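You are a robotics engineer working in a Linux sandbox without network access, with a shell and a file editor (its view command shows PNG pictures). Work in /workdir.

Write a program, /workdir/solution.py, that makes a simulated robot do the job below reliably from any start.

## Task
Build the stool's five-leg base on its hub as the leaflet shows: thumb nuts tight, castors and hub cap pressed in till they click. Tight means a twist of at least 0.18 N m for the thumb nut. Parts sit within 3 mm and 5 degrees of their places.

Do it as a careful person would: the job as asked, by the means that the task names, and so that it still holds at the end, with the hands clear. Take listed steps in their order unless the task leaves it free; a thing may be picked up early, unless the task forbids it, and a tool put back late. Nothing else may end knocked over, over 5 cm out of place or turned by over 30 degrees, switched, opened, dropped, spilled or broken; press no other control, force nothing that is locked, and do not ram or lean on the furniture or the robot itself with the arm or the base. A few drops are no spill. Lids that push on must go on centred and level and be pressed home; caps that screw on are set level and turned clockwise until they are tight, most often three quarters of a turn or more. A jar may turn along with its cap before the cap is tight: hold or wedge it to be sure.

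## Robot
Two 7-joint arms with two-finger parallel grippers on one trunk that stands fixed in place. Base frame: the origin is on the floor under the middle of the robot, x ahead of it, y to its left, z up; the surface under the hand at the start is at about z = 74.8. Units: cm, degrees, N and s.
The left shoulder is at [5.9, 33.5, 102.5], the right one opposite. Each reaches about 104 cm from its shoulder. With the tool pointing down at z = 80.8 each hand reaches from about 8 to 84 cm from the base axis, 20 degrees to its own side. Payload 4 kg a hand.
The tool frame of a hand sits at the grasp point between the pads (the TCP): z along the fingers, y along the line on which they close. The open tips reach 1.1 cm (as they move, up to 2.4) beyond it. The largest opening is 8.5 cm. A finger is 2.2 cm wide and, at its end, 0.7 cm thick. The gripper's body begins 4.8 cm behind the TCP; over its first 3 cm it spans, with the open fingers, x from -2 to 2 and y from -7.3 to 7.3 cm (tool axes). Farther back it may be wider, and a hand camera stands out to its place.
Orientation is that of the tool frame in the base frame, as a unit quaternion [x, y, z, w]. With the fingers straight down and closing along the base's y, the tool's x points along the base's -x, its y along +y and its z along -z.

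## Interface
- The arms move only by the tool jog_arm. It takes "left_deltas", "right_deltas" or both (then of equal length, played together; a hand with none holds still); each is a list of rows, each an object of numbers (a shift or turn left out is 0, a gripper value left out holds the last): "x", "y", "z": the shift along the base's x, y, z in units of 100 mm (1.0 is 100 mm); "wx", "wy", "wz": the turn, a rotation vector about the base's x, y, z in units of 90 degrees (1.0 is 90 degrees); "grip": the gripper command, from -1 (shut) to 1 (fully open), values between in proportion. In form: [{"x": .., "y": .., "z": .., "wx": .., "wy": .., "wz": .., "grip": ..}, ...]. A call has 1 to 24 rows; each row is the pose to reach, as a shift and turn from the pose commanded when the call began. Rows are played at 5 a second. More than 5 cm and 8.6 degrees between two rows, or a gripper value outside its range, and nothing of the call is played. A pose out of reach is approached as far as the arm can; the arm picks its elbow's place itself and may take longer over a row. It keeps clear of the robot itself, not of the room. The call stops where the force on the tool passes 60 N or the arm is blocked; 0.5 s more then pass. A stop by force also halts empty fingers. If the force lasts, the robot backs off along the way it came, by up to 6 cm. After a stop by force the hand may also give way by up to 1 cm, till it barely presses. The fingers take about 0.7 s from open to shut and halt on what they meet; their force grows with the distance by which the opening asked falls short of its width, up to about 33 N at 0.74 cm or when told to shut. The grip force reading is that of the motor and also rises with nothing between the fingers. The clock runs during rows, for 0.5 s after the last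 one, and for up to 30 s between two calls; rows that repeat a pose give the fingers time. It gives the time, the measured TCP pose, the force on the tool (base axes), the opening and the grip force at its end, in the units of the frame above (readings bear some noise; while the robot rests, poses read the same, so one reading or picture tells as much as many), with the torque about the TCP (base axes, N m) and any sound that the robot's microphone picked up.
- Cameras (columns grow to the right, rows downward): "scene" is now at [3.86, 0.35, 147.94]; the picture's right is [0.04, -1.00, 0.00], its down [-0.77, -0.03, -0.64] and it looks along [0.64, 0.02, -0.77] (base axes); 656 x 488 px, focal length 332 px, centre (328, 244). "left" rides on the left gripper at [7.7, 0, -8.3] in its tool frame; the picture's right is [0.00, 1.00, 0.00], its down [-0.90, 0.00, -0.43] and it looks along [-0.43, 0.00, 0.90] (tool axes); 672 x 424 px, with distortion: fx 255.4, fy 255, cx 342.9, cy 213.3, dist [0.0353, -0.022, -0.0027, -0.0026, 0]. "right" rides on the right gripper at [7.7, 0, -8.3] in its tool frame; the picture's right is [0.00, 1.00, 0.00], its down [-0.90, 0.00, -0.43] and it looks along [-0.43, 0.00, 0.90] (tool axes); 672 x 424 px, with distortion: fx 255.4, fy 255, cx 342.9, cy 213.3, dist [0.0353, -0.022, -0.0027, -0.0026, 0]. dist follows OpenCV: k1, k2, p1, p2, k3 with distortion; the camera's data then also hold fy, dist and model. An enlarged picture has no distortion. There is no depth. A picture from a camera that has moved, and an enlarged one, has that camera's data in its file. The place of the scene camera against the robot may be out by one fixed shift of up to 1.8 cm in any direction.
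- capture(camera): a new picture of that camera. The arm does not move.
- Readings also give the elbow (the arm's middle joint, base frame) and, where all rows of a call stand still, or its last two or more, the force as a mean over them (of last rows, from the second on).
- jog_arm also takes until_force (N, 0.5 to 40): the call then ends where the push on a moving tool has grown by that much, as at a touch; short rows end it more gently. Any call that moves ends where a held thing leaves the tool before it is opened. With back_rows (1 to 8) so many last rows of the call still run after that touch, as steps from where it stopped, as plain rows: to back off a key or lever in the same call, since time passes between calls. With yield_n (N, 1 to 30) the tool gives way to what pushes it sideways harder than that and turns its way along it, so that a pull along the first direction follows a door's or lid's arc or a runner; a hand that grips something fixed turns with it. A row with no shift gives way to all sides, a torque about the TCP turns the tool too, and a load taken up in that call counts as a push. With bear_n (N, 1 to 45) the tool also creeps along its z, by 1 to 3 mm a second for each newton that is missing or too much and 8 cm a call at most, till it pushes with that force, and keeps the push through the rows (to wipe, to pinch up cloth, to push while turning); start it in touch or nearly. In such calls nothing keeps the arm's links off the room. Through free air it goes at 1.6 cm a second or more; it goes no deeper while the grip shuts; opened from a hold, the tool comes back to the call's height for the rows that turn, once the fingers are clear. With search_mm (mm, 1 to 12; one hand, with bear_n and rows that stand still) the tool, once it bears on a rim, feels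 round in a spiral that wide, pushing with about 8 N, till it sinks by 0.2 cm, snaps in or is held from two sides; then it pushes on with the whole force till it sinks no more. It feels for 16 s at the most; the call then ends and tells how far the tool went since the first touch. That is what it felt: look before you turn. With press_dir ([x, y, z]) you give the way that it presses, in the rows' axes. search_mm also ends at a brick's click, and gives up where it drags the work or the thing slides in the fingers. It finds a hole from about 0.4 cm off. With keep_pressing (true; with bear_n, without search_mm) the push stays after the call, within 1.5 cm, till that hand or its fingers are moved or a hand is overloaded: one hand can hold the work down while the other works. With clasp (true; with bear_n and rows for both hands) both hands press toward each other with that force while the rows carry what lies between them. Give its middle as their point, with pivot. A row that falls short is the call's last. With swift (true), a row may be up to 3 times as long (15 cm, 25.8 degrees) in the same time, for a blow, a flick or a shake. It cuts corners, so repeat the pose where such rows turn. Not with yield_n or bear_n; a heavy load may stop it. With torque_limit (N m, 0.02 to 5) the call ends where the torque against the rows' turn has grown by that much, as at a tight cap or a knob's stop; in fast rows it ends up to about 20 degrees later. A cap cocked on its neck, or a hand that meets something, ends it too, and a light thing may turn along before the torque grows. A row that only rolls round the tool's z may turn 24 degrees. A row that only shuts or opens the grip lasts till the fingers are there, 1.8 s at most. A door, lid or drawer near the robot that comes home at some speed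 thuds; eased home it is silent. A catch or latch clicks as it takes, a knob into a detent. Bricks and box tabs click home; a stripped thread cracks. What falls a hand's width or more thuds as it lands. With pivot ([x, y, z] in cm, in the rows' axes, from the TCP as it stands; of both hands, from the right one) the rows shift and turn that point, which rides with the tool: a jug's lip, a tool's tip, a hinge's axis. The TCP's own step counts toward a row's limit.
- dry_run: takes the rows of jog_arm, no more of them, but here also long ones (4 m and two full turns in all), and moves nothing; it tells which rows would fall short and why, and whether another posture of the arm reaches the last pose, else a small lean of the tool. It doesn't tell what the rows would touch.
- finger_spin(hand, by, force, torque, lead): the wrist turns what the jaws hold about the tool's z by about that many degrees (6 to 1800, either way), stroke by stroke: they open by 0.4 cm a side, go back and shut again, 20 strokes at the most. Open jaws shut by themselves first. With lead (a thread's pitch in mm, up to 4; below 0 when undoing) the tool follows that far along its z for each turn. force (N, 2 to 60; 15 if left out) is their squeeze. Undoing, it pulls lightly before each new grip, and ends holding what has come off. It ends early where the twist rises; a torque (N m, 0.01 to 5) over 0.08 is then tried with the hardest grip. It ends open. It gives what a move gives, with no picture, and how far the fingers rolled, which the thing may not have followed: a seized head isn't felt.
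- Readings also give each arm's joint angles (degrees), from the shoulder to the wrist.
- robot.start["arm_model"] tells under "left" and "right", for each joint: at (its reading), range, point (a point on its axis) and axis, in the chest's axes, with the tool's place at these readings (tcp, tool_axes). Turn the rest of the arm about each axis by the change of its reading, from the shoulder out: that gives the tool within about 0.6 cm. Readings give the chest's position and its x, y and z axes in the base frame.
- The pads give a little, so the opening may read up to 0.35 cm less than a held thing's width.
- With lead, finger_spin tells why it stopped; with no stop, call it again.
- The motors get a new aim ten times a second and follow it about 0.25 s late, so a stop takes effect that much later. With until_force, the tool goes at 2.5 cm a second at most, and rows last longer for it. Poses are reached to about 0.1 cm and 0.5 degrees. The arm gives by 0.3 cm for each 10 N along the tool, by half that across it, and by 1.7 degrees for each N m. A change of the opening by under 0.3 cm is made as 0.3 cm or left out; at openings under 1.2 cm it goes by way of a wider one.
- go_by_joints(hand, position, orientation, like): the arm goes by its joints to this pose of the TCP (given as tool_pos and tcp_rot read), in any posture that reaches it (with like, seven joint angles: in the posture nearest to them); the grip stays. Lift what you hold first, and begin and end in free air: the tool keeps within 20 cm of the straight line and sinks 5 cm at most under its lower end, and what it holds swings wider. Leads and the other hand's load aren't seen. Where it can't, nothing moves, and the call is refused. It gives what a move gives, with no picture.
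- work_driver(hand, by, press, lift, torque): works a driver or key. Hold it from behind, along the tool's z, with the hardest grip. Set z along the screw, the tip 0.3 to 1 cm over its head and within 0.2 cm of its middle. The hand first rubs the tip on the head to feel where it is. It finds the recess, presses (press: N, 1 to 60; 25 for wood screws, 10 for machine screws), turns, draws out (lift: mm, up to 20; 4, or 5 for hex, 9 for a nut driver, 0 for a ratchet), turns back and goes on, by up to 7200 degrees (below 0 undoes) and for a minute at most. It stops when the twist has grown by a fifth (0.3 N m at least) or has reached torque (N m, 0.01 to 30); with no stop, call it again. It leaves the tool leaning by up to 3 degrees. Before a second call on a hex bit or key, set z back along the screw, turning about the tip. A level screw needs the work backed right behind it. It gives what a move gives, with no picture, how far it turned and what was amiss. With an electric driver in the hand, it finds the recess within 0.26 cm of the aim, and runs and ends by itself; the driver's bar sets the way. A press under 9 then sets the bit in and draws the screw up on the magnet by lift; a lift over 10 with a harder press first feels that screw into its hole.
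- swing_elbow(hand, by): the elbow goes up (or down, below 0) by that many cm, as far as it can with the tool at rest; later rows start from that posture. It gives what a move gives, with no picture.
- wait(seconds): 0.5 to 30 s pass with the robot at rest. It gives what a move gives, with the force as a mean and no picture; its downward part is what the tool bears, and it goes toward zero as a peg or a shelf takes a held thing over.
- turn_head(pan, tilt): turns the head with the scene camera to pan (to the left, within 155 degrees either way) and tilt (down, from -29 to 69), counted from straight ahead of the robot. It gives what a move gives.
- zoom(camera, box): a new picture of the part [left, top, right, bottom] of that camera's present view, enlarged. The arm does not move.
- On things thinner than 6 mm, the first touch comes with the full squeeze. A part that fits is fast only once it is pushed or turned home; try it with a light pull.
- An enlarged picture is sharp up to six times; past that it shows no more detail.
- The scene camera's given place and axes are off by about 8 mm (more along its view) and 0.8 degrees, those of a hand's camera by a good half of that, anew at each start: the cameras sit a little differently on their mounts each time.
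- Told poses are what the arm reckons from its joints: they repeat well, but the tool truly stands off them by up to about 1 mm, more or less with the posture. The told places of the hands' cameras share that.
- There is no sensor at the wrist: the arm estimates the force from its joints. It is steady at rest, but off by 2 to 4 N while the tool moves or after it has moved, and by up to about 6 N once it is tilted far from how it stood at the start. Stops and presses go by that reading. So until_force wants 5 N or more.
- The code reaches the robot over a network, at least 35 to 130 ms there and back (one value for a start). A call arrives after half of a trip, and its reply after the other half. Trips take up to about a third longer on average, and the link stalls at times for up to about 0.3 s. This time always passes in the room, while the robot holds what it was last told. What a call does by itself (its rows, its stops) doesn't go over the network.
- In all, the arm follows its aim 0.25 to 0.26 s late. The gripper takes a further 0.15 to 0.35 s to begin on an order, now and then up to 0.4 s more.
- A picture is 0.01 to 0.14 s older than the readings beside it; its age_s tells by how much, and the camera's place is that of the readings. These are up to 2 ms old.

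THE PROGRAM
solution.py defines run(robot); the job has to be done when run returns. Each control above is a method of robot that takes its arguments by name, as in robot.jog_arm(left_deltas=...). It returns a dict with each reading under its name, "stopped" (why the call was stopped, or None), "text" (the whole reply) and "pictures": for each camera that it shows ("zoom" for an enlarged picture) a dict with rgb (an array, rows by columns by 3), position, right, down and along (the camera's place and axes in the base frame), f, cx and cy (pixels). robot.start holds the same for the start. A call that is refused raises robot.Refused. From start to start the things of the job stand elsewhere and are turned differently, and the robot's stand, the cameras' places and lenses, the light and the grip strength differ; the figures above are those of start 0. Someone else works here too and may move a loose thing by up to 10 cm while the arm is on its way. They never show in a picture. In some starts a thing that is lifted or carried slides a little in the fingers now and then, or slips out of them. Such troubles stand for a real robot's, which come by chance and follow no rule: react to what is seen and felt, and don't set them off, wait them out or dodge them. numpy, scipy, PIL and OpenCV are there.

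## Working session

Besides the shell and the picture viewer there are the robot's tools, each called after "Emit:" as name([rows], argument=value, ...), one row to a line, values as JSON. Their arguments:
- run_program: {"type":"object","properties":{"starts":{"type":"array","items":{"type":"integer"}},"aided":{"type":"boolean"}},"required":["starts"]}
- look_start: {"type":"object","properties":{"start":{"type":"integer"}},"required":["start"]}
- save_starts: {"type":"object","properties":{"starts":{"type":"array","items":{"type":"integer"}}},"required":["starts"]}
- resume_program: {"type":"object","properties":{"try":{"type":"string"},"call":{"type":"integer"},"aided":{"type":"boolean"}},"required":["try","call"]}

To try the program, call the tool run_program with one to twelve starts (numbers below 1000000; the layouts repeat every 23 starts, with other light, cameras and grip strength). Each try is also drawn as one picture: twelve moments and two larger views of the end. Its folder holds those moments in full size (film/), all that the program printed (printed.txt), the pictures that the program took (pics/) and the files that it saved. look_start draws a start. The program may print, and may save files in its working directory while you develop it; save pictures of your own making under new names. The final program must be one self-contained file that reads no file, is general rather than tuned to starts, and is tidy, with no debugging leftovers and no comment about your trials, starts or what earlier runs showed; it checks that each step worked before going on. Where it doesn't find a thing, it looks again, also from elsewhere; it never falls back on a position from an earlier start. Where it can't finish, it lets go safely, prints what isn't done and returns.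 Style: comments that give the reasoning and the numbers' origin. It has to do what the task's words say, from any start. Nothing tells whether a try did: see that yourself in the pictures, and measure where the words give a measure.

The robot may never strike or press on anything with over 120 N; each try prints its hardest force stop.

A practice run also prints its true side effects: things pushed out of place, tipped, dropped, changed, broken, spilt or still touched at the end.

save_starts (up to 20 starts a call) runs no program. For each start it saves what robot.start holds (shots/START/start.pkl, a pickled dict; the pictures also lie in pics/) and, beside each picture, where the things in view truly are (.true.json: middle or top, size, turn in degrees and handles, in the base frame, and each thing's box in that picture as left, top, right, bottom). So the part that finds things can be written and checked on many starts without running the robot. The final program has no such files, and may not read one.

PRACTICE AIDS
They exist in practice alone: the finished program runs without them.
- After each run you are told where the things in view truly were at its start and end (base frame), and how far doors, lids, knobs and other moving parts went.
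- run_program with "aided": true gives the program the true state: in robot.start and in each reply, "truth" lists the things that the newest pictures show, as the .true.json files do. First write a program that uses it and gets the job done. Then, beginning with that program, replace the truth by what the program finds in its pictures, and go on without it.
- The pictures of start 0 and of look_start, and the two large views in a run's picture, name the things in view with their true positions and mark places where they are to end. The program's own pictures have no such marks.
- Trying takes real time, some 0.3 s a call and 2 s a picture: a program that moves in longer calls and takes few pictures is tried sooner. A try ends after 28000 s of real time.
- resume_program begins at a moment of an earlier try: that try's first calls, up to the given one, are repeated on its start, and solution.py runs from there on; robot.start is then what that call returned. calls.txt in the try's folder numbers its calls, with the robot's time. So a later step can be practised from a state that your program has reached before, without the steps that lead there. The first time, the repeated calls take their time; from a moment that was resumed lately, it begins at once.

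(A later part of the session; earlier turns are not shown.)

Emit:
run_program(starts=[79,73,84,71,62,66,81,64,68], aided=true)

```text
start 79: the program ran to its end; ended at 2480 s after 1038 calls; force stops 0; side effects: none; picture: runs/023_start79/film.png
truly, at the start (base frame, cm): stool leg middle [43.3, 27.9, 75.2], turned -90.0 degrees; stool leg middle [50.2, 33.9, 75.2], turned -102.0 degrees; stool leg middle [54.6, 19.3, 75.2], turned -3.0 degrees; stool leg middle [62.6, 32.2, 75.2], turned 73.0 degrees; stool leg middle [82.7, 39.7, 75.2], turned 8.0 degrees; clamp ring middle [51.6, -35.9, 76.2], turned -64.0 degrees; thumb nut middle [47.7, -15.7, 75.2], turned 152.0 degrees; stool castor middle [49.7, 7.5, 77.4], turned 104.0 degrees; thumb nut middle [70.5, -14.1, 75.2], turned 107.0 degrees; stool castor middle [67.2, -37.4, 77.0], turned 34.0 degrees; thumb nut middle [81.4, -22.3, 75.2], turned -88.0 degrees; stool castor middle [58.5, -9.2, 77.4], turned 53.0 degrees; thumb nut middle [86.2, -35.5, 75.2], turned 37.0 degrees; stool castor middle [48.9, -1.9, 77.4], turned -152.0 degrees; thumb nut middle [67.3, -28.9, 76.0], turned 160.0 degrees; stool castor middle [67.6, -20.9, 76.9], turned -116.0 degrees
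truly, at the end (base frame, cm): stool leg middle [50.7, 6.2, 78.8], turned 144.0 degrees; stool leg middle [50.8, -7.2, 78.8], turned -144.0 degrees; stool leg middle [63.6, 10.5, 78.8], turned 72.0 degrees; stool leg middle [71.6, -0.5, 78.8], turned 0.0 degrees; stool leg middle [63.5, -11.4, 78.8], turned -72.0 degrees; clamp ring middle [60.1, -0.5, 80.6], turned -18.0 degrees; thumb nut middle [65.2, -0.5, 81.6], turned -114.0 degrees; stool castor middle [68.0, -18.9, 77.3], turned 154.0 degrees; thumb nut middle [55.8, -3.5, 81.6], turned 118.0 degrees; stool castor middle [66.0, 18.2, 81.4], turned 72.0 degrees; thumb nut middle [55.8, 2.6, 81.6], turned 35.0 degrees; stool castor middle [44.2, -12.0, 81.4], turned -144.0 degrees; thumb nut middle [61.6, 4.5, 81.6], turned 86.0 degrees; stool castor middle [66.0, -19.0, 81.4], turned -71.0 degrees; thumb nut middle [61.6, -5.4, 81.6], turned -44.0 degrees; stool castor middle [44.2, 11.0, 81.4], turned 144.0 degrees
a part slipped out of the fingers
there is no way to go on with the castor
there is no way to go on with the castor
there is no way to go on with the castor
there is no way to go on with the castor
there is no way to go on with the castor
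there is no way to go on with the castor
there is no way to go on with the castor
there is no way to go on with the castor
there is no way to go on with the castor
there is no way to go on with the castor
there is no way to go on with the castor
there is no way to go on with the castor
there is no way to go on with the castor
there is no way to go on with the castor
there is no way to go on with the castor
there is no way to go on with the castor
there is no way to go on with the castor
there is no way to go on with the castor
there is no way to go on with the castor
there is no way to go on with the castor
Not done: castor, 1 of 5 not in place
Not done: hub cap, 1 of 1 not in place

start 73: the program ran to its end; ended at 3895 s after 1685 calls; force stops 0; side effects: sb castor2 on the floor; picture: runs/023_start73/film.png
truly, at the start (base frame, cm): stool leg middle [40.5, 51.0, 75.2], turned 75.0 degrees; stool leg middle [45.3, 32.9, 75.2], turned -92.0 degrees; stool leg middle [56.0, 40.3, 75.2], turned 73.0 degrees; stool leg middle [67.1, 32.5, 75.2], turned -56.0 degrees; stool leg middle [76.5, 52.1, 75.2], turned -56.0 degrees; clamp ring middle [47.0, -25.3, 76.2], turned -93.0 degrees; thumb nut middle [87.5, -17.6, 75.2], turned 1.0 degrees; stool castor middle [72.8, -7.2, 76.2], turned 24.0 degrees; thumb nut middle [70.6, -30.5, 76.0], turned 173.0 degrees; stool castor middle [57.4, -0.8, 77.4], turned -111.0 degrees; thumb nut middle [53.4, -9.9, 75.3], turned -31.0 degrees; stool castor middle [62.7, -24.2, 77.0], turned -60.0 degrees; thumb nut middle [68.9, -39.2, 75.2], turned 152.0 degrees; stool castor middle [44.5, -7.1, 76.2], turned -160.0 degrees; thumb nut middle [65.0, -30.3, 76.0], turned 177.0 degrees; stool castor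 middle [72.6, 18.4, 76.2], turned 39.0 degrees
truly, at the end (base frame, cm): stool leg middle [58.6, -1.5, 78.8], turned -72.0 degrees; stool leg middle [45.7, 16.2, 78.8], turned 144.0 degrees; stool leg middle [66.5, 9.5, 78.8], turned 0.0 degrees; stool leg middle [58.6, 20.4, 78.8], turned 72.0 degrees; stool leg middle [45.7, 2.8, 78.8], turned -144.0 degrees; clamp ring middle [54.9, 9.5, 80.6], turned 126.0 degrees; thumb nut middle [56.6, 14.5, 81.6], turned 32.0 degrees; stool castor middle [61.0, 28.1, 81.4], turned 72.0 degrees; thumb nut middle [50.8, 12.6, 81.6], turned -165.0 degrees; stool castor middle [29.0, -24.3, 2.4], turned -144.0 degrees; thumb nut middle [56.6, 4.6, 81.6], turned -33.0 degrees; stool castor middle [61.1, -9.1, 81.4], turned -71.0 degrees; thumb nut middle [60.2, 9.5, 81.6], turned -103.0 degrees; stool castor middle [39.1, -1.9, 81.4], turned -146.0 degrees; thumb nut middle [50.8, 6.5, 81.6], turned 167.0 degrees; stool castor middle [39.2, 21.0, 81.4], turned 144.0 degrees
a part slipped out of the fingers
a part slipped out of the fingers
a part slipped out of the fingers
there is no way to go on with the castor
there is no way to go on with the castor
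there is no way to go on with the castor
there is no way to go on with the castor
there is no way to go on with the castor
there is no way to go on with the castor
there is no way to go on with the castor
there is no way to go on with the castor
there is no way to go on with the castor
there is no way to go on with the castor
there is no way to go on with the castor
there is no way to go on with the castor
there is no way to go on with the castor
there is no way to go on with the castor
there is no way to go on with the castor
there is no way to go on with the castor
there is no way to go on with the castor
there is no way to go on with the castor
Not done: castor, 1 of 5 not in place
Not done: hub cap, 1 of 1 not in place

start 84: the program ran to its end; ended at 2160 s after 757 calls; force stops 0; side effects: none; picture: runs/023_start84/film.png
truly, at the start (base frame, cm): stool leg middle [73.8, 48.4, 75.2], turned -58.0 degrees; stool leg middle [42.4, 42.8, 75.2], turned 30.0 degrees; stool leg middle [47.9, 31.1, 75.2], turned 8.0 degrees; stool leg middle [61.3, 50.4, 75.2], turned -95.0 degrees; stool leg middle [70.3, 30.3, 75.2], turned -28.0 degrees; clamp ring middle [46.6, -27.4, 76.2], turned -77.0 degrees; thumb nut middle [58.1, -26.3, 76.0], turned -15.0 degrees; stool castor middle [72.2, -3.0, 76.2], turned 18.0 degrees; thumb nut middle [68.6, -25.6, 76.0], turned 76.0 degrees; stool castor middle [53.7, -4.8, 77.4], turned 22.0 degrees; thumb nut middle [55.6, -39.3, 75.2], turned -122.0 degrees; stool castor middle [37.2, -11.7, 76.2], turned -94.0 degrees; thumb nut middle [79.8, -24.4, 75.2], turned 153.0 degrees; stool castor middle [62.1, 17.0, 77.4], turned 157.0 degrees; thumb nut middle [45.7, -8.1, 75.2], turned 137.0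 degrees; stool castor middle [77.3, -16.3, 76.2], turned -23.0 degrees
truly, at the end (base frame, cm): stool leg middle [58.6, -1.3, 78.8], turned -72.0 degrees; stool leg middle [45.7, 2.7, 78.8], turned -144.0 degrees; stool leg middle [58.6, 20.4, 78.8], turned 72.0 degrees; stool leg middle [45.8, 16.3, 78.8], turned 144.0 degrees; stool leg middle [66.5, 9.5, 78.8], turned 0.0 degrees; clamp ring middle [55.0, 9.5, 80.6], turned -91.0 degrees; thumb nut middle [56.6, 4.6, 81.6], turned -14.0 degrees; stool castor middle [61.1, 28.1, 81.4], turned 72.0 degrees; thumb nut middle [50.8, 12.6, 81.6], turned 92.0 degrees; stool castor middle [39.2, -2.1, 81.4], turned -144.0 degrees; thumb nut middle [60.2, 9.5, 81.6], turned 115.0 degrees; stool castor middle [39.2, 21.0, 81.4], turned 144.0 degrees; thumb nut middle [56.6, 14.5, 81.6], turned 105.0 degrees; stool castor middle [61.1, -9.0, 81.4], turned -72.0 degrees; thumb nut middle [50.8, 6.5, 81.6], turned -114.0 degrees; stool castor middle [74.6, 9.5, 81.4], turned 0.0 degrees
The base is built.

start 71: the program ran to its end; ended at 2215 s after 820 calls; force stops 0; side effects: none; picture: runs/023_start71/film.png
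truly, at the start (base frame, cm): stool leg middle [31.6, 47.7, 75.2], turned 83.0 degrees; stool leg middle [34.0, 23.8, 75.2], turned -95.0 degrees; stool leg middle [45.4, 33.0, 75.2], turned -89.0 degrees; stool leg middle [51.7, 26.9, 75.2], turned -86.0 degrees; stool leg middle [68.1, 30.0, 75.2], turned 67.0 degrees; clamp ring middle [36.2, -38.0, 76.2], turned -70.0 degrees; thumb nut middle [34.8, -14.8, 75.2], turned 36.0 degrees; stool castor middle [41.0, -10.8, 77.4], turned -96.0 degrees; thumb nut middle [38.1, -19.8, 75.2], turned 109.0 degrees; stool castor middle [48.4, -12.1, 77.4], turned 79.0 degrees; thumb nut middle [58.4, -30.1, 76.0], turned 93.0 degrees; stool castor middle [63.8, -14.8, 76.2], turned 23.0 degrees; thumb nut middle [79.6, -39.9, 75.2], turned -77.0 degrees; stool castor middle [55.0, -20.8, 76.8], turned -122.0 degrees; thumb nut middle [73.2, -29.7, 75.2], turned 78.0 degrees; stool castor middle [55.9, -1.1, 77.4], turned -55.0 degrees
truly, at the end (base frame, cm): stool leg middle [35.7, -7.3, 78.8], turned -144.0 degrees; stool leg middle [35.8, 6.2, 78.8], turned 144.0 degrees; stool leg middle [56.5, -0.5, 78.8], turned 0.0 degrees; stool leg middle [48.6, 10.4, 78.8], turned 72.0 degrees; stool leg middle [48.6, -11.5, 78.8], turned -72.0 degrees; clamp ring middle [45.1, -0.5, 80.6], turned -18.0 degrees; thumb nut middle [46.6, 4.4, 81.6], turned -40.0 degrees; stool castor middle [29.3, 11.0, 81.4], turned 144.0 degrees; thumb nut middle [40.8, -3.6, 81.6], turned -71.0 degrees; stool castor middle [51.1, -19.2, 81.4], turned -72.0 degrees; thumb nut middle [46.6, -5.4, 81.6], turned 119.0 degrees; stool castor middle [51.0, 18.1, 81.4], turned 72.0 degrees; thumb nut middle [40.8, 2.6, 81.6], turned 110.0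 degrees; stool castor middle [64.6, -0.5, 81.4], turned 0.0 degrees; thumb nut middle [50.2, -0.5, 81.6], turned 122.0 degrees; stool castor middle [29.2, -12.1, 81.4], turned -143.0 degrees
The base is built.

start 62: the program ran to its end; ended at 2309 s after 831 calls; force stops 0; side effects: none; picture: runs/023_start62/film.png
truly, at the start (base frame, cm): stool leg middle [39.0, 43.5, 75.2], turned -87.0 degrees; stool leg middle [47.7, 46.7, 75.2], turned -106.0 degrees; stool leg middle [53.6, 28.7, 75.2], turned -156.0 degrees; stool leg middle [59.6, 44.9, 75.2], turned -57.0 degrees; stool leg middle [75.6, 49.8, 75.2], turned 48.0 degrees; clamp ring middle [54.8, -26.8, 76.1], turned -67.0 degrees; thumb nut middle [58.2, -11.9, 76.0], turned -166.0 degrees; stool castor middle [45.5, 12.4, 77.4], turned 159.0 degrees; thumb nut middle [69.7, -29.6, 76.0], turned -22.0 degrees; stool castor middle [57.7, -1.0, 77.4], turned 99.0 degrees; thumb nut middle [67.2, -17.9, 76.0], turned -45.0 degrees; stool castor middle [40.8, -9.1, 76.2], turned -122.0 degrees; thumb nut middle [91.2, -31.8, 75.2], turned -143.0 degrees; stool castor middle [71.2, -4.8, 76.2], turned -27.0 degrees; thumb nut middle [81.5, -19.3, 75.2], turned 33.0 degrees; stool castor middle [77.2, -27.4, 76.4], turned -56.0 degrees
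truly, at the end (base frame, cm): stool leg middle [45.7, 2.7, 78.8], turned -144.0 degrees; stool leg middle [45.7, 16.2, 78.8], turned 144.0 degrees; stool leg middle [58.6, -1.5, 78.8], turned -72.0 degrees; stool leg middle [58.6, 20.4, 78.8], turned 72.0 degrees; stool leg middle [66.5, 9.4, 78.8], turned 0.0 degrees; clamp ring middle [54.9, 9.5, 80.6], turned -90.0 degrees; thumb nut middle [50.8, 12.6, 81.6], turned 87.0 degrees; stool castor middle [39.1, 21.0, 81.4], turned 144.0 degrees; thumb nut middle [50.8, 6.4, 81.6], turned -66.0 degrees; stool castor middle [61.1, 28.1, 81.4], turned 72.0 degrees; thumb nut middle [56.6, 4.6, 81.6], turned -101.0 degrees; stool castor middle [61.1, -9.2, 81.4], turned -72.0 degrees; thumb nut middle [60.2, 9.5, 81.6], turned -74.0 degrees; stool castor middle [74.6, 9.5, 81.4], turned 0.0 degrees; thumb nut middle [56.6, 14.4, 81.6], turned -1.0 degrees; stool castor middle [39.2, -2.0, 81.4], turned -144.0 degrees
The base is built.

start 66: the program ran to its end; ended at 2156 s after 795 calls; force stops 0; side effects: none; picture: runs/023_start66/film.png
truly, at the start (base frame, cm): stool leg middle [34.4, 25.1, 75.2], turned -86.0 degrees; stool leg middle [40.6, 31.1, 75.2], turned -94.0 degrees; stool leg middle [39.1, 13.3, 75.2], turned -3.0 degrees; stool leg middle [54.5, 34.4, 75.2], turned -87.0 degrees; stool leg middle [66.5, 20.9, 75.2], turned -107.0 degrees; clamp ring middle [41.2, -43.0, 76.2], turned -70.0 degrees; thumb nut middle [32.8, -21.0, 75.2], turned -91.0 degrees; stool castor middle [60.1, -11.4, 77.4], turned -175.0 degrees; thumb nut middle [79.2, -45.6, 75.2], turned 91.0 degrees; stool castor middle [80.3, -34.7, 76.2], turned -4.0 degrees; thumb nut middle [74.0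, -40.5, 75.2], turned 155.0 degrees; stool castor middle [63.0, -55.1, 76.2], turned 109.0 degrees; thumb nut middle [37.5, -22.5, 75.2], turned 37.0 degrees; stool castor middle [62.7, -24.6, 76.2], turned -159.0 degrees; thumb nut middle [70.1, -21.8, 75.2], turned -130.0 degrees; stool castor middle [63.4, -36.8, 77.0], turned 157.0 degrees
truly, at the end (base frame, cm): stool leg middle [40.7, 1.3, 78.8], turned 144.0 degrees; stool leg middle [53.6, -16.5, 78.8], turned -72.0 degrees; stool leg middle [53.6, 5.5, 78.8], turned 72.0 degrees; stool leg middle [61.5, -5.5, 78.8], turned 1.0 degrees; stool leg middle [40.6, -12.3, 78.8], turned -144.0 degrees; clamp ring middle [50.0, -5.5, 80.6], turned -18.0 degrees; thumb nut middle [51.6, -0.5, 81.6], turned -163.0 degrees; stool castor middle [34.1, -17.0, 81.4], turned -144.0 degrees; thumb nut middle [45.8, -2.4, 81.6], turned -4.0 degrees; stool castor middle [56.1, 13.2, 81.4], turned 71.0 degrees; thumb nut middle [55.2, -5.5, 81.6], turned -91.0 degrees; stool castor middle [69.6, -5.4, 81.4], turned 0.0 degrees; thumb nut middle [45.8, -8.5, 81.6], turned 49.0 degrees; stool castor middle [56.1, -24.2, 81.4], turned -72.0 degrees; thumb nut middle [51.6, -10.4, 81.6], turned 100.0 degrees; stool castor middle [34.1, 6.0, 81.4], turned 144.0 degrees
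The base is built.

start 81: the program ran to its end; ended at 6473 s after 2563 calls; force stops 0; side effects: none; picture: runs/023_start81/film.png
truly, at the start (base frame, cm): stool leg middle [34.6, 38.4, 75.2], turned 90.0 degrees; stool leg middle [41.6, 27.0, 75.2], turned 79.0 degrees; stool leg middle [48.0, 30.1, 75.2], turned 90.0 degrees; stool leg middle [55.7, 25.0, 75.2], turned -95.0 degrees; stool leg middle [68.6, 33.0, 75.2], turned -176.0 degrees; clamp ring middle [41.3, -39.7, 76.2], turned -73.0 degrees; thumb nut middle [65.7, -19.5, 75.2], turned -46.0 degrees; stool castor middle [49.8, -17.8, 77.4], turned -14.0 degrees; thumb nut middle [74.4, -41.7, 75.2], turned -32.0 degrees; stool castor middle [41.8, -10.5, 77.4], turned -155.0 degrees; thumb nut middle [60.2, -22.7, 75.3], turned -134.0 degrees; stool castor middle [58.6, -5.6, 77.4], turned 148.0 degrees; thumb nut middle [36.1, -22.6, 75.2], turned 89.0 degrees; stool castor middle [56.6, -31.7, 78.1], turned 59.0 degrees; thumb nut middle [48.8, -26.0, 75.2], turned -39.0 degrees; stool castor middle [68.7, -11.3, 76.4], turned -115.0 degrees
truly, at the end (base frame, cm): stool leg middle [61.4, -5.5, 78.8], turned 0.0 degrees; stool leg middle [53.6, 5.4, 78.8], turned 72.0 degrees; stool leg middle [40.7, 1.2, 78.8], turned 144.0 degrees; stool leg middle [53.6, -16.4, 78.8], turned -72.0 degrees; stool leg middle [40.7, -12.3, 78.8], turned -144.0 degrees; clamp ring middle [50.1, -5.4, 80.6], turned 54.0 degrees; thumb nut middle [51.6, -10.4, 81.6], turned 5.0 degrees; stool castor middle [61.0, 28.0, 76.8], turned 127.0 degrees; thumb nut middle [51.6, -0.5, 81.6], turned -40.0 degrees; stool castor middle [55.0, -52.3, 77.3], turned 82.0 degrees; thumb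 nut middle [45.8, -2.4, 81.6], turned 58.0 degrees; stool castor middle [50.3, 25.3, 76.2], turned 149.0 degrees; thumb nut middle [45.8, -8.5, 81.6], turned -1.0 degrees; stool castor middle [34.2, -17.1, 81.4], turned -144.0 degrees; thumb nut middle [55.2, -5.5, 81.6], turned -126.0 degrees; stool castor middle [56.1, -24.1, 81.4], turned -72.0 degrees
the castor doesn't go in; it is set down to be taken anew
the castor doesn't go in; it is set down to be taken anew
the castor doesn't go in; it is set down to be taken anew
the castor can't be brought over its place
the castor doesn't sit in the fingers as it should; it is set down to be taken anew
the castor doesn't go in; it is set down to be taken anew
the thumb nut can't be brought over its place; it is set down to be taken anew
the castor doesn't go in; it is set down to be taken anew
the castor doesn't go in; it is set down to be taken anew
the castor doesn't go in; it is set down to be taken anew
the castor doesn't go in; it is set down to be taken anew
the castor doesn't go in; it is set down to be taken anew
the castor doesn't go in; it is set down to be taken anew
the castor doesn't go in; it is set down to be taken anew
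the right arm fell short of a pose
the castor doesn't go in; it is set down to be taken anew
the castor doesn't go in; it is set down to be taken anew
the castor doesn't go in; it is set down to be taken anew
the castor doesn't go in; it is set down to be taken anew
the castor doesn't go in; it is set down to be taken anew
the castor doesn't go in; it is set down to be taken anew
the castor doesn't go in; it is set down to be taken anew
the castor doesn't go in; it is set down to be taken anew
the castor doesn't go in; it is set down to be taken anew
the castor doesn't go in; it is set down to be taken anew
the castor doesn't go in; it is set down to be taken anew
the castor doesn't go in; it is set down to be taken anew
the castor doesn't go in; it is set down to be taken anew

start 64: the program ran to its end; ended at 2172 s after 811 calls; force stops 0; side effects: none; picture: runs/023_start64/film.png
truly, at the start (base frame, cm): stool leg middle [70.0, 38.8, 75.2], turned 93.0 degrees; stool leg middle [33.4, 37.7, 75.2], turned 117.0 degrees; stool leg middle [43.8, 31.5, 75.2], turned -97.0 degrees; stool leg middle [56.4, 15.0, 75.2], turned -61.0 degrees; stool leg middle [56.1, 33.6, 75.2], turned -155.0 degrees; clamp ring middle [44.5, -33.5, 76.1], turned -92.0 degrees; thumb nut middle [70.8, -40.7, 75.2], turned -159.0 degrees; stool castor middle [35.4, -19.9, 76.5], turned 47.0 degrees; thumb nut middle [62.4, -14.3, 75.2], turned 83.0 degrees; stool castor middle [72.3, -29.9, 76.2], turned -48.0 degrees; thumb nut middle [27.0, -15.1, 75.2], turned 59.0 degrees; stool castor middle [62.3, -8.6, 76.5], turned -166.0 degrees; thumb nut middle [59.9, -19.0, 75.2], turned -69.0 degrees; stool castor middle [37.1, -8.0, 77.4], turned -54.0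 degrees; thumb nut middle [54.9, -18.4, 75.2], turned -170.0 degrees; stool castor middle [61.0, -29.9, 77.0], turned 46.0 degrees
truly, at the end (base frame, cm): stool leg middle [48.5, 10.4, 78.8], turned 72.0 degrees; stool leg middle [35.7, -7.2, 78.8], turned -144.0 degrees; stool leg middle [48.5, -11.5, 78.8], turned -72.0 degrees; stool leg middle [56.5, -0.5, 78.8], turned 0.0 degrees; stool leg middle [35.8, 6.3, 78.8], turned 144.0 degrees; clamp ring middle [45.0, -0.5, 80.6], turned 126.0 degrees; thumb nut middle [46.6, 4.5, 81.6], turned -111.0 degrees; stool castor middle [64.6, -0.5, 81.4], turned 0.0 degrees; thumb nut middle [46.6, -5.4, 81.6], turned 86.0 degrees; stool castor middle [51.0, 18.1, 81.4], turned 72.0 degrees; thumb nut middle [40.8, 2.6, 81.6], turned 97.0 degrees; stool castor middle [29.2, -11.9, 81.4], turned -144.0 degrees; thumb nut middle [50.2, -0.5, 81.6], turned -178.0 degrees; stool castor middle [51.0, -19.2, 81.4], turned -72.0 degrees; thumb nut middle [40.8, -3.5, 81.6], turned -90.0 degrees; stool castor middle [29.2, 11.0, 81.4], turned 144.0 degrees
a part slipped out of the fingers
a part slipped out of the fingers
The base is built.

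start 68: the program ran to its end; ended at 2279 s after 863 calls; force stops 0; side effects: none; picture: runs/023_start68/film.png
truly, at the start (base frame, cm): stool leg middle [39.6, 38.1, 75.2], turned -95.0 degrees; stool leg middle [46.8, 28.5, 75.2], turned -89.0 degrees; stool leg middle [80.8, 37.6, 75.2], turned -70.0 degrees; stool leg middle [64.3, 34.3, 75.2], turned -98.0 degrees; stool leg middle [73.0, 18.3, 75.2], turned -93.0 degrees; clamp ring middle [51.2, -31.6, 76.1], turned -86.0 degrees; thumb nut middle [76.7, -1.5, 75.2], turned -48.0 degrees; stool castor middle [36.2, -0.2, 76.4], turned 75.0 degrees; thumb nut middle [83.8, -23.8, 75.2], turned 105.0 degrees; stool castor middle [43.2, -14.6, 76.2], turned 121.0 degrees; thumb nut middle [55.7, -45.9, 75.2], turned -177.0 degrees; stool castor middle [61.4, 12.8, 77.4], turned -44.0 degrees; thumb nut middle [61.9, -24.6, 76.0], turned 137.0 degrees; stool castor middle [63.3, -13.8, 76.2], turned 95.0 degrees; thumb nut middle [82.5, -37.0, 75.2], turned -177.0 degrees; stool castor middle [64.6, 1.2, 77.4], turned 127.0 degrees
truly, at the end (base frame, cm): stool leg middle [58.6, 15.4, 78.8], turned 72.0 degrees; stool leg middle [45.7, 11.3, 78.8], turned 144.0 degrees; stool leg middle [58.6, -6.5, 78.8], turned -72.0 degrees; stool leg middle [45.7, -2.3, 78.8], turned -144.0 degrees; stool leg middle [66.5, 4.5, 78.8], turned 0.0 degrees; clamp ring middle [55.0, 4.4, 80.6], turned 53.0 degrees; thumb nut middle [50.8, 7.6, 81.6], turned 35.0 degrees; stool castor middle [39.2, -7.0, 81.4], turned -144.0 degrees; thumb nut middle [56.6, 9.4, 81.6], turned 111.0 degrees; stool castor middle [39.1, 16.0, 81.4], turned 144.0 degrees; thumb nut middle [50.8, 1.4, 81.6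], turned 158.0 degrees; stool castor middle [61.1, -14.2, 81.4], turned -72.0 degrees; thumb nut middle [56.6, -0.4, 81.6], turned -19.0 degrees; stool castor middle [74.6, 4.5, 81.4], turned 0.0 degrees; thumb nut middle [60.2, 4.5, 81.6], turned 77.0 degrees; stool castor middle [61.1, 23.1, 81.4], turned 73.0 degrees
The base is built.
```

```bash
cd /workdir; tail -qn1 runs/023_start*/log.txt; grep -n "TRANSFER\|PRINT\|lower False\|refuge\|heard [pt]" runs/023_start81/log.txt | sed 's/  */ /g; s/^[0-9]*://; s/ t[0-9]* / /' | cut -c1-140 | head -60
```

```text
#831 t2308 end real 1281 s, 225 MB
#811 t2172 end real 1271 s, 226 MB
#795 t2156 end real 1235 s, 225 MB
#863 t2279 end real 1338 s, 228 MB
#820 t2214 end real 1309 s, 226 MB
#1685 t3895 end real 2410 s, 227 MB
#1038 t2438 end real 1538 s, 226 MB
#2563 t6473 end real 4068 s, 226 MB
#757 t2160 end real 1229 s, 226 MB
#77 TRANSFER right thumb nut[ 48.8 -26. 75.2]/0 e0.79 -> free[ 58. -44. 75.] c-0.9 w2.6+2.0 lean 0/0
#103 TRANSFER right thumb nut[ 36.1 -22.6 75.2]/0 e0.78 -> free[ 40. -24. 74.] c-1.1 w2.6+2.0 lean 0/0
#142 TRANSFER right castor[ 56.7 -31.7 78.1]/7 e0.77 -> kit[ 64. -27. 80.] c-1.2 w4.4+2.0 lean 7/0
#158 lower False [-0.28 0.04 2.01 -0.76 0.45 -0.27] F [0.1, -2.3, 2.5]
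#166 lower False [-0.45 0.07 2. -0.25 0.1 0.02] F [0.1, -4.5, 1.8]
#174 lower False [-0.33 0.13 1.97 -0.58 0.27 -0.19] F [1.5, -0.1, 3.2]
#175 PRINT the castor doesn't go in; it is set down to be taken anew
#175 refuge [ 49.63 -57.91 76.29] [-0.74 0. 0.68] 47.309589224395346
#224 TRANSFER right thumb nut[ 60.2 -22.7 75.3]/88 e0.91 -> free[ 73. -33. 76.] c4.5 w2.6+2.0 lean 8/0
#249 TRANSFER right castor[ 68.7 -11.3 76.3]/68 e0.81 -> kit[ 43. -33. 80.] c1.3 w4.8+2.0 lean 23/45
#305 TRANSFER right castor[ 42.8 -34. 77.3]/34 e0.66 -> kit[ 65. -30. 80.] c-0.1 w4.4+2.0 lean 4/30
#321 lower False [ 0.29 -0.31 2.11 0.46 -0.24 0.11] F [0.1, -0.4, 3.7]
#329 lower False [ 0.34 -0.29 2.01 0.22 0.09 0.19] F [-1.2, -1.6, 3.5]
#337 lower False [ 0.29 -0.28 2.03 0.38 -0.06 -0.02] F [0.0, -0.6, 4.2]
#338 PRINT the castor doesn't go in; it is set down to be taken anew
#338 refuge [ 67.08 -55.31 76.29] [-0.74 0. 0.68] 17.312323200174273
#375 TRANSFER right castor[ 49.7 -17.7 77.3]/90 e0.87 -> kit[ 62. -29. 80.] c3.7 w4.3+2.0 lean 30/64
#394 lower False [-0.31 0.14 1.95 -0.38 0.55 -0.5 ] F [0.7, -1.1, 5.2]
#402 lower False [-0.24 0.3 1.89 -0.36 0.54 -0.23] F [1.0, -0.7, 1.7]
#410 lower False [-0.21 -0.18 1.91 -0.27 0.55 0.21] F [1.6, -1.4, 4.4]
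#411 PRINT the castor doesn't go in; it is set down to be taken anew
#411 refuge [58.95 24.86 76.18] [0. 1. 0.] 31.238092489277097
#417 PRINT the castor can't be brought over its place
#436 TRANSFER left castor[58.7 -5.6 77.3]/90 e0.87 -> kit[ 64. -27. 80.] c6.0 w4.6+2.0 lean 30/60
#453 lower False [-0.5 0.02 -0.95 -7.95 2.97 0.46] F [0.1, 2.7, -0.8]
#456 PRINT the castor doesn't sit in the fingers as it should; it is set down to be taken anew
#456 refuge [76.88 34.26 76.18] [0. 1. 0.] 29.787093341418274
#484 TRANSFER left castor[ 41.8 -10.4 77.3]/90 e0.85 -> kit[ 65. -28. 80.] c6.2 w4.3+2.0 lean 30/64
#502 lower False [-0.03 -0.1 1.78 -0.51 -0.3 -2.52] F [-0.8, 2.4, 4.7]
#510 lower False [ 0.26 0.14 1.88 -0.62 0.24 -0.48] F [-4.3, 1.9, 7.9]
#518 lower False [ 0.22 0.18 1.94 -0.38 0.56 -0.65] F [-2.3, 1.3, 5.0]
#520 PRINT the castor doesn't go in; it is set down to be taken anew
#520 refuge [76.88 51.76 76.18] [0. 1. 0.] 36.369934079164075
#550 TRANSFER left leg[41.7 27. 75.2]/0 e0.93 -> hub[52. -1. 78.] c-1.2 w3.0+2.0 lean 0/0
#575 TRANSFER left leg[48.1 30.1 75.2]/0 e0.92 -> hub[46. -2. 78.] c-0.7 w3.2+2.0 lean 0/0
#621 TRANSFER left leg[68.3 32.4 75.2]/0 e0.75 -> hub[46. -9. 78.] c2.5 w3.2+2.0 lean 0/0
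#678 TRANSFER right leg[34.7 38.5 75.2]/0 e0.92 -> hub[55. -5. 78.] c-0.0 w3.0+2.0 lean 15/15
#708 TRANSFER right leg[55.5 25.2 75.2]/0 e0.94 -> hub[ 52. -10. 78.] c0.4 w2.7+2.0 lean 15/15
#749 TRANSFER right clamp ring[ 41.4 -39.7 76.1]/0 e0.60 -> hub[50. -5. 80.] c-1.1 w5.7+2.0 lean 0/0
#794 TRANSFER right thumb nut[ 65.8 -19.5 75.2]/1 e0.80 -> hub[ 52. -10. 80.] c-1.3 w2.6+2.0 lean 1/0
#820 TRANSFER right thumb nut[ 40.2 -24.5 75.2]/0 e0.77 -> hub[46. -9. 80.] c-1.3 w2.6+2.0 lean 0/0
#851 TRANSFER right thumb nut[ 57.8 -44.5 76. ]/0 e0.79 -> hub[55. -5. 80.] c-1.1 w2.6+2.0 lean 0/0
#899 TRANSFER right thumb nut[ 74.4 -41.7 75.2]/0 e0.73 -> hub[52. -1. 80.] c-0.5 w2.6+2.0 lean 0/0
#901 TRANSFER right thumb nut[ 74.4 -41.7 75.2]/0 e0.73 -> hub[52. -1. 80.] c-0.5 w2.6+2.0 lean 0/0
#939 TRANSFER right thumb nut[ 72.8 -33.9 75.3]/90 e0.81 -> free[ 68. -36. 76.] c4.9 w2.6+2.0 lean 0/0
#962 TRANSFER right thumb nut[ 67.7 -37. 76.1]/90 e0.92 -> free[ 48. -39. 75.] c3.7 w2.6+2.0 lean 41/50
#979 PRINT the thumb nut can't be brought over its place; it is set down to be taken anew
#979 refuge [67.82 6.78 75.31] [1. 0. 0.] 40.25199714479958
#1007 TRANSFER right thumb nut[68. 5.5 75.2]/89 e0.89 -> free[ 70. -14. 74.] c2.6 w2.6+2.0 lean 29/60
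#1009 TRANSFER right thumb nut[68. 5.5 75.2]/89 e0.89 -> free[48. 16. 74.] c2.7 w2.6+2.0 lean 29/60
#1034 TRANSFER right thumb nut[47.8 15.6 75.2]/0 e0.79 -> hub[46. -2. 80.] c-1.3 w2.6+2.0 lean 0/0
#1084 TRANSFER right castor[ 67.6 -54.3 75.5]/48 e0.73 -> leg[ 56. -24. 83.] c0.2 w4.4+2.0 lean 33/15
#1142 TRANSFER left castor[77.7 50.5 76.3]/90 e0.70 -> kit[ 43. -33. 80.] c5.7 w4.8+2.0 lean 45/45
#1144 TRANSFER left castor[77.7 50.5 76.3]/90 e0.70 -> kit[ 43. -32. 80.] c5.7 w4.8+2.0 lean 45/45
#1173 TRANSFER right castor[ 41.6 -35.1 76.9]/90 e0.62 -> kit[ 62. -28. 80.] c4.4 w4.3+2.0 lean 30/64
#1191 lower False [-0.08 0.35 1.99 -0.6 0.43 -0.39] F [3.7, -1.6, 1.5]
#1199 lower False [-0.09 0.31 1.99 -0.29 0.81 -0.08] F [2.9, -0.5, 4.2]
#1207 lower False [-0.25 0.1 2.03 -0.58 0.06 0.58] F [0.6, -2.6, 4.9]
#1208 PRINT the castor doesn't go in; it is set down to be taken anew
#1208 refuge [41.44 15.46 76.18] [0. 1. 0.] 30.308072759427784
```

```bash
cd /workdir && wc -l dev/*.py && cat mk.sh && cat ev.sh && df -h . | tail -1
```

```text
    57 dev/fit0.py
    30 dev/k0.py
    85 dev/lab.py
    36 dev/models0.py
    20 dev/p00_head.py
   188 dev/p10_geometry.py
   145 dev/p20_shapes.py
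   234 dev/p30_vision.py
   459 dev/p40_scene.py
   326 dev/p50_robot.py
   446 dev/p60_planner.py
   530 dev/p70_job.py
    32 dev/v0.py
    40 dev/x0.py
    36 dev/x1.py
    45 dev/x2.py
    98 dev/z_log.py
  2807 total
#!/bin/bash
# mk.sh [final]
cd /workdir; cat dev/p[0-9][0-9]_*.py > solution.py
[ "$1" == final ] || cat dev/z_log.py >> solution.py
python -m py_compile solution.py && wc -l solution.py; python tmp/lint.py
#!/bin/bash
# ev.sh run start [from] [lines]: events from call number on, shortened
f=$(printf "runs/%03d_start%s/log.txt" $1 $2)
awk -v a=${3:-0} '{n=substr($1,2)+0} n>=a' $f | sed -E 's/ t[0-9]+ +/ /; s/thumb nut/nut/g; s/\[ +/[/g; s/ +/ /g; s/; the commanded pose.*//; s/the twist at the wrist rose to the torque asked for/TIGHT/; s/0\.0+\b/0/g; s/-?0\. /0 /g' | head -${4:-40} | cut -c1-${5:-190}
/dev/vda        252G   21G   62G  25% /
```

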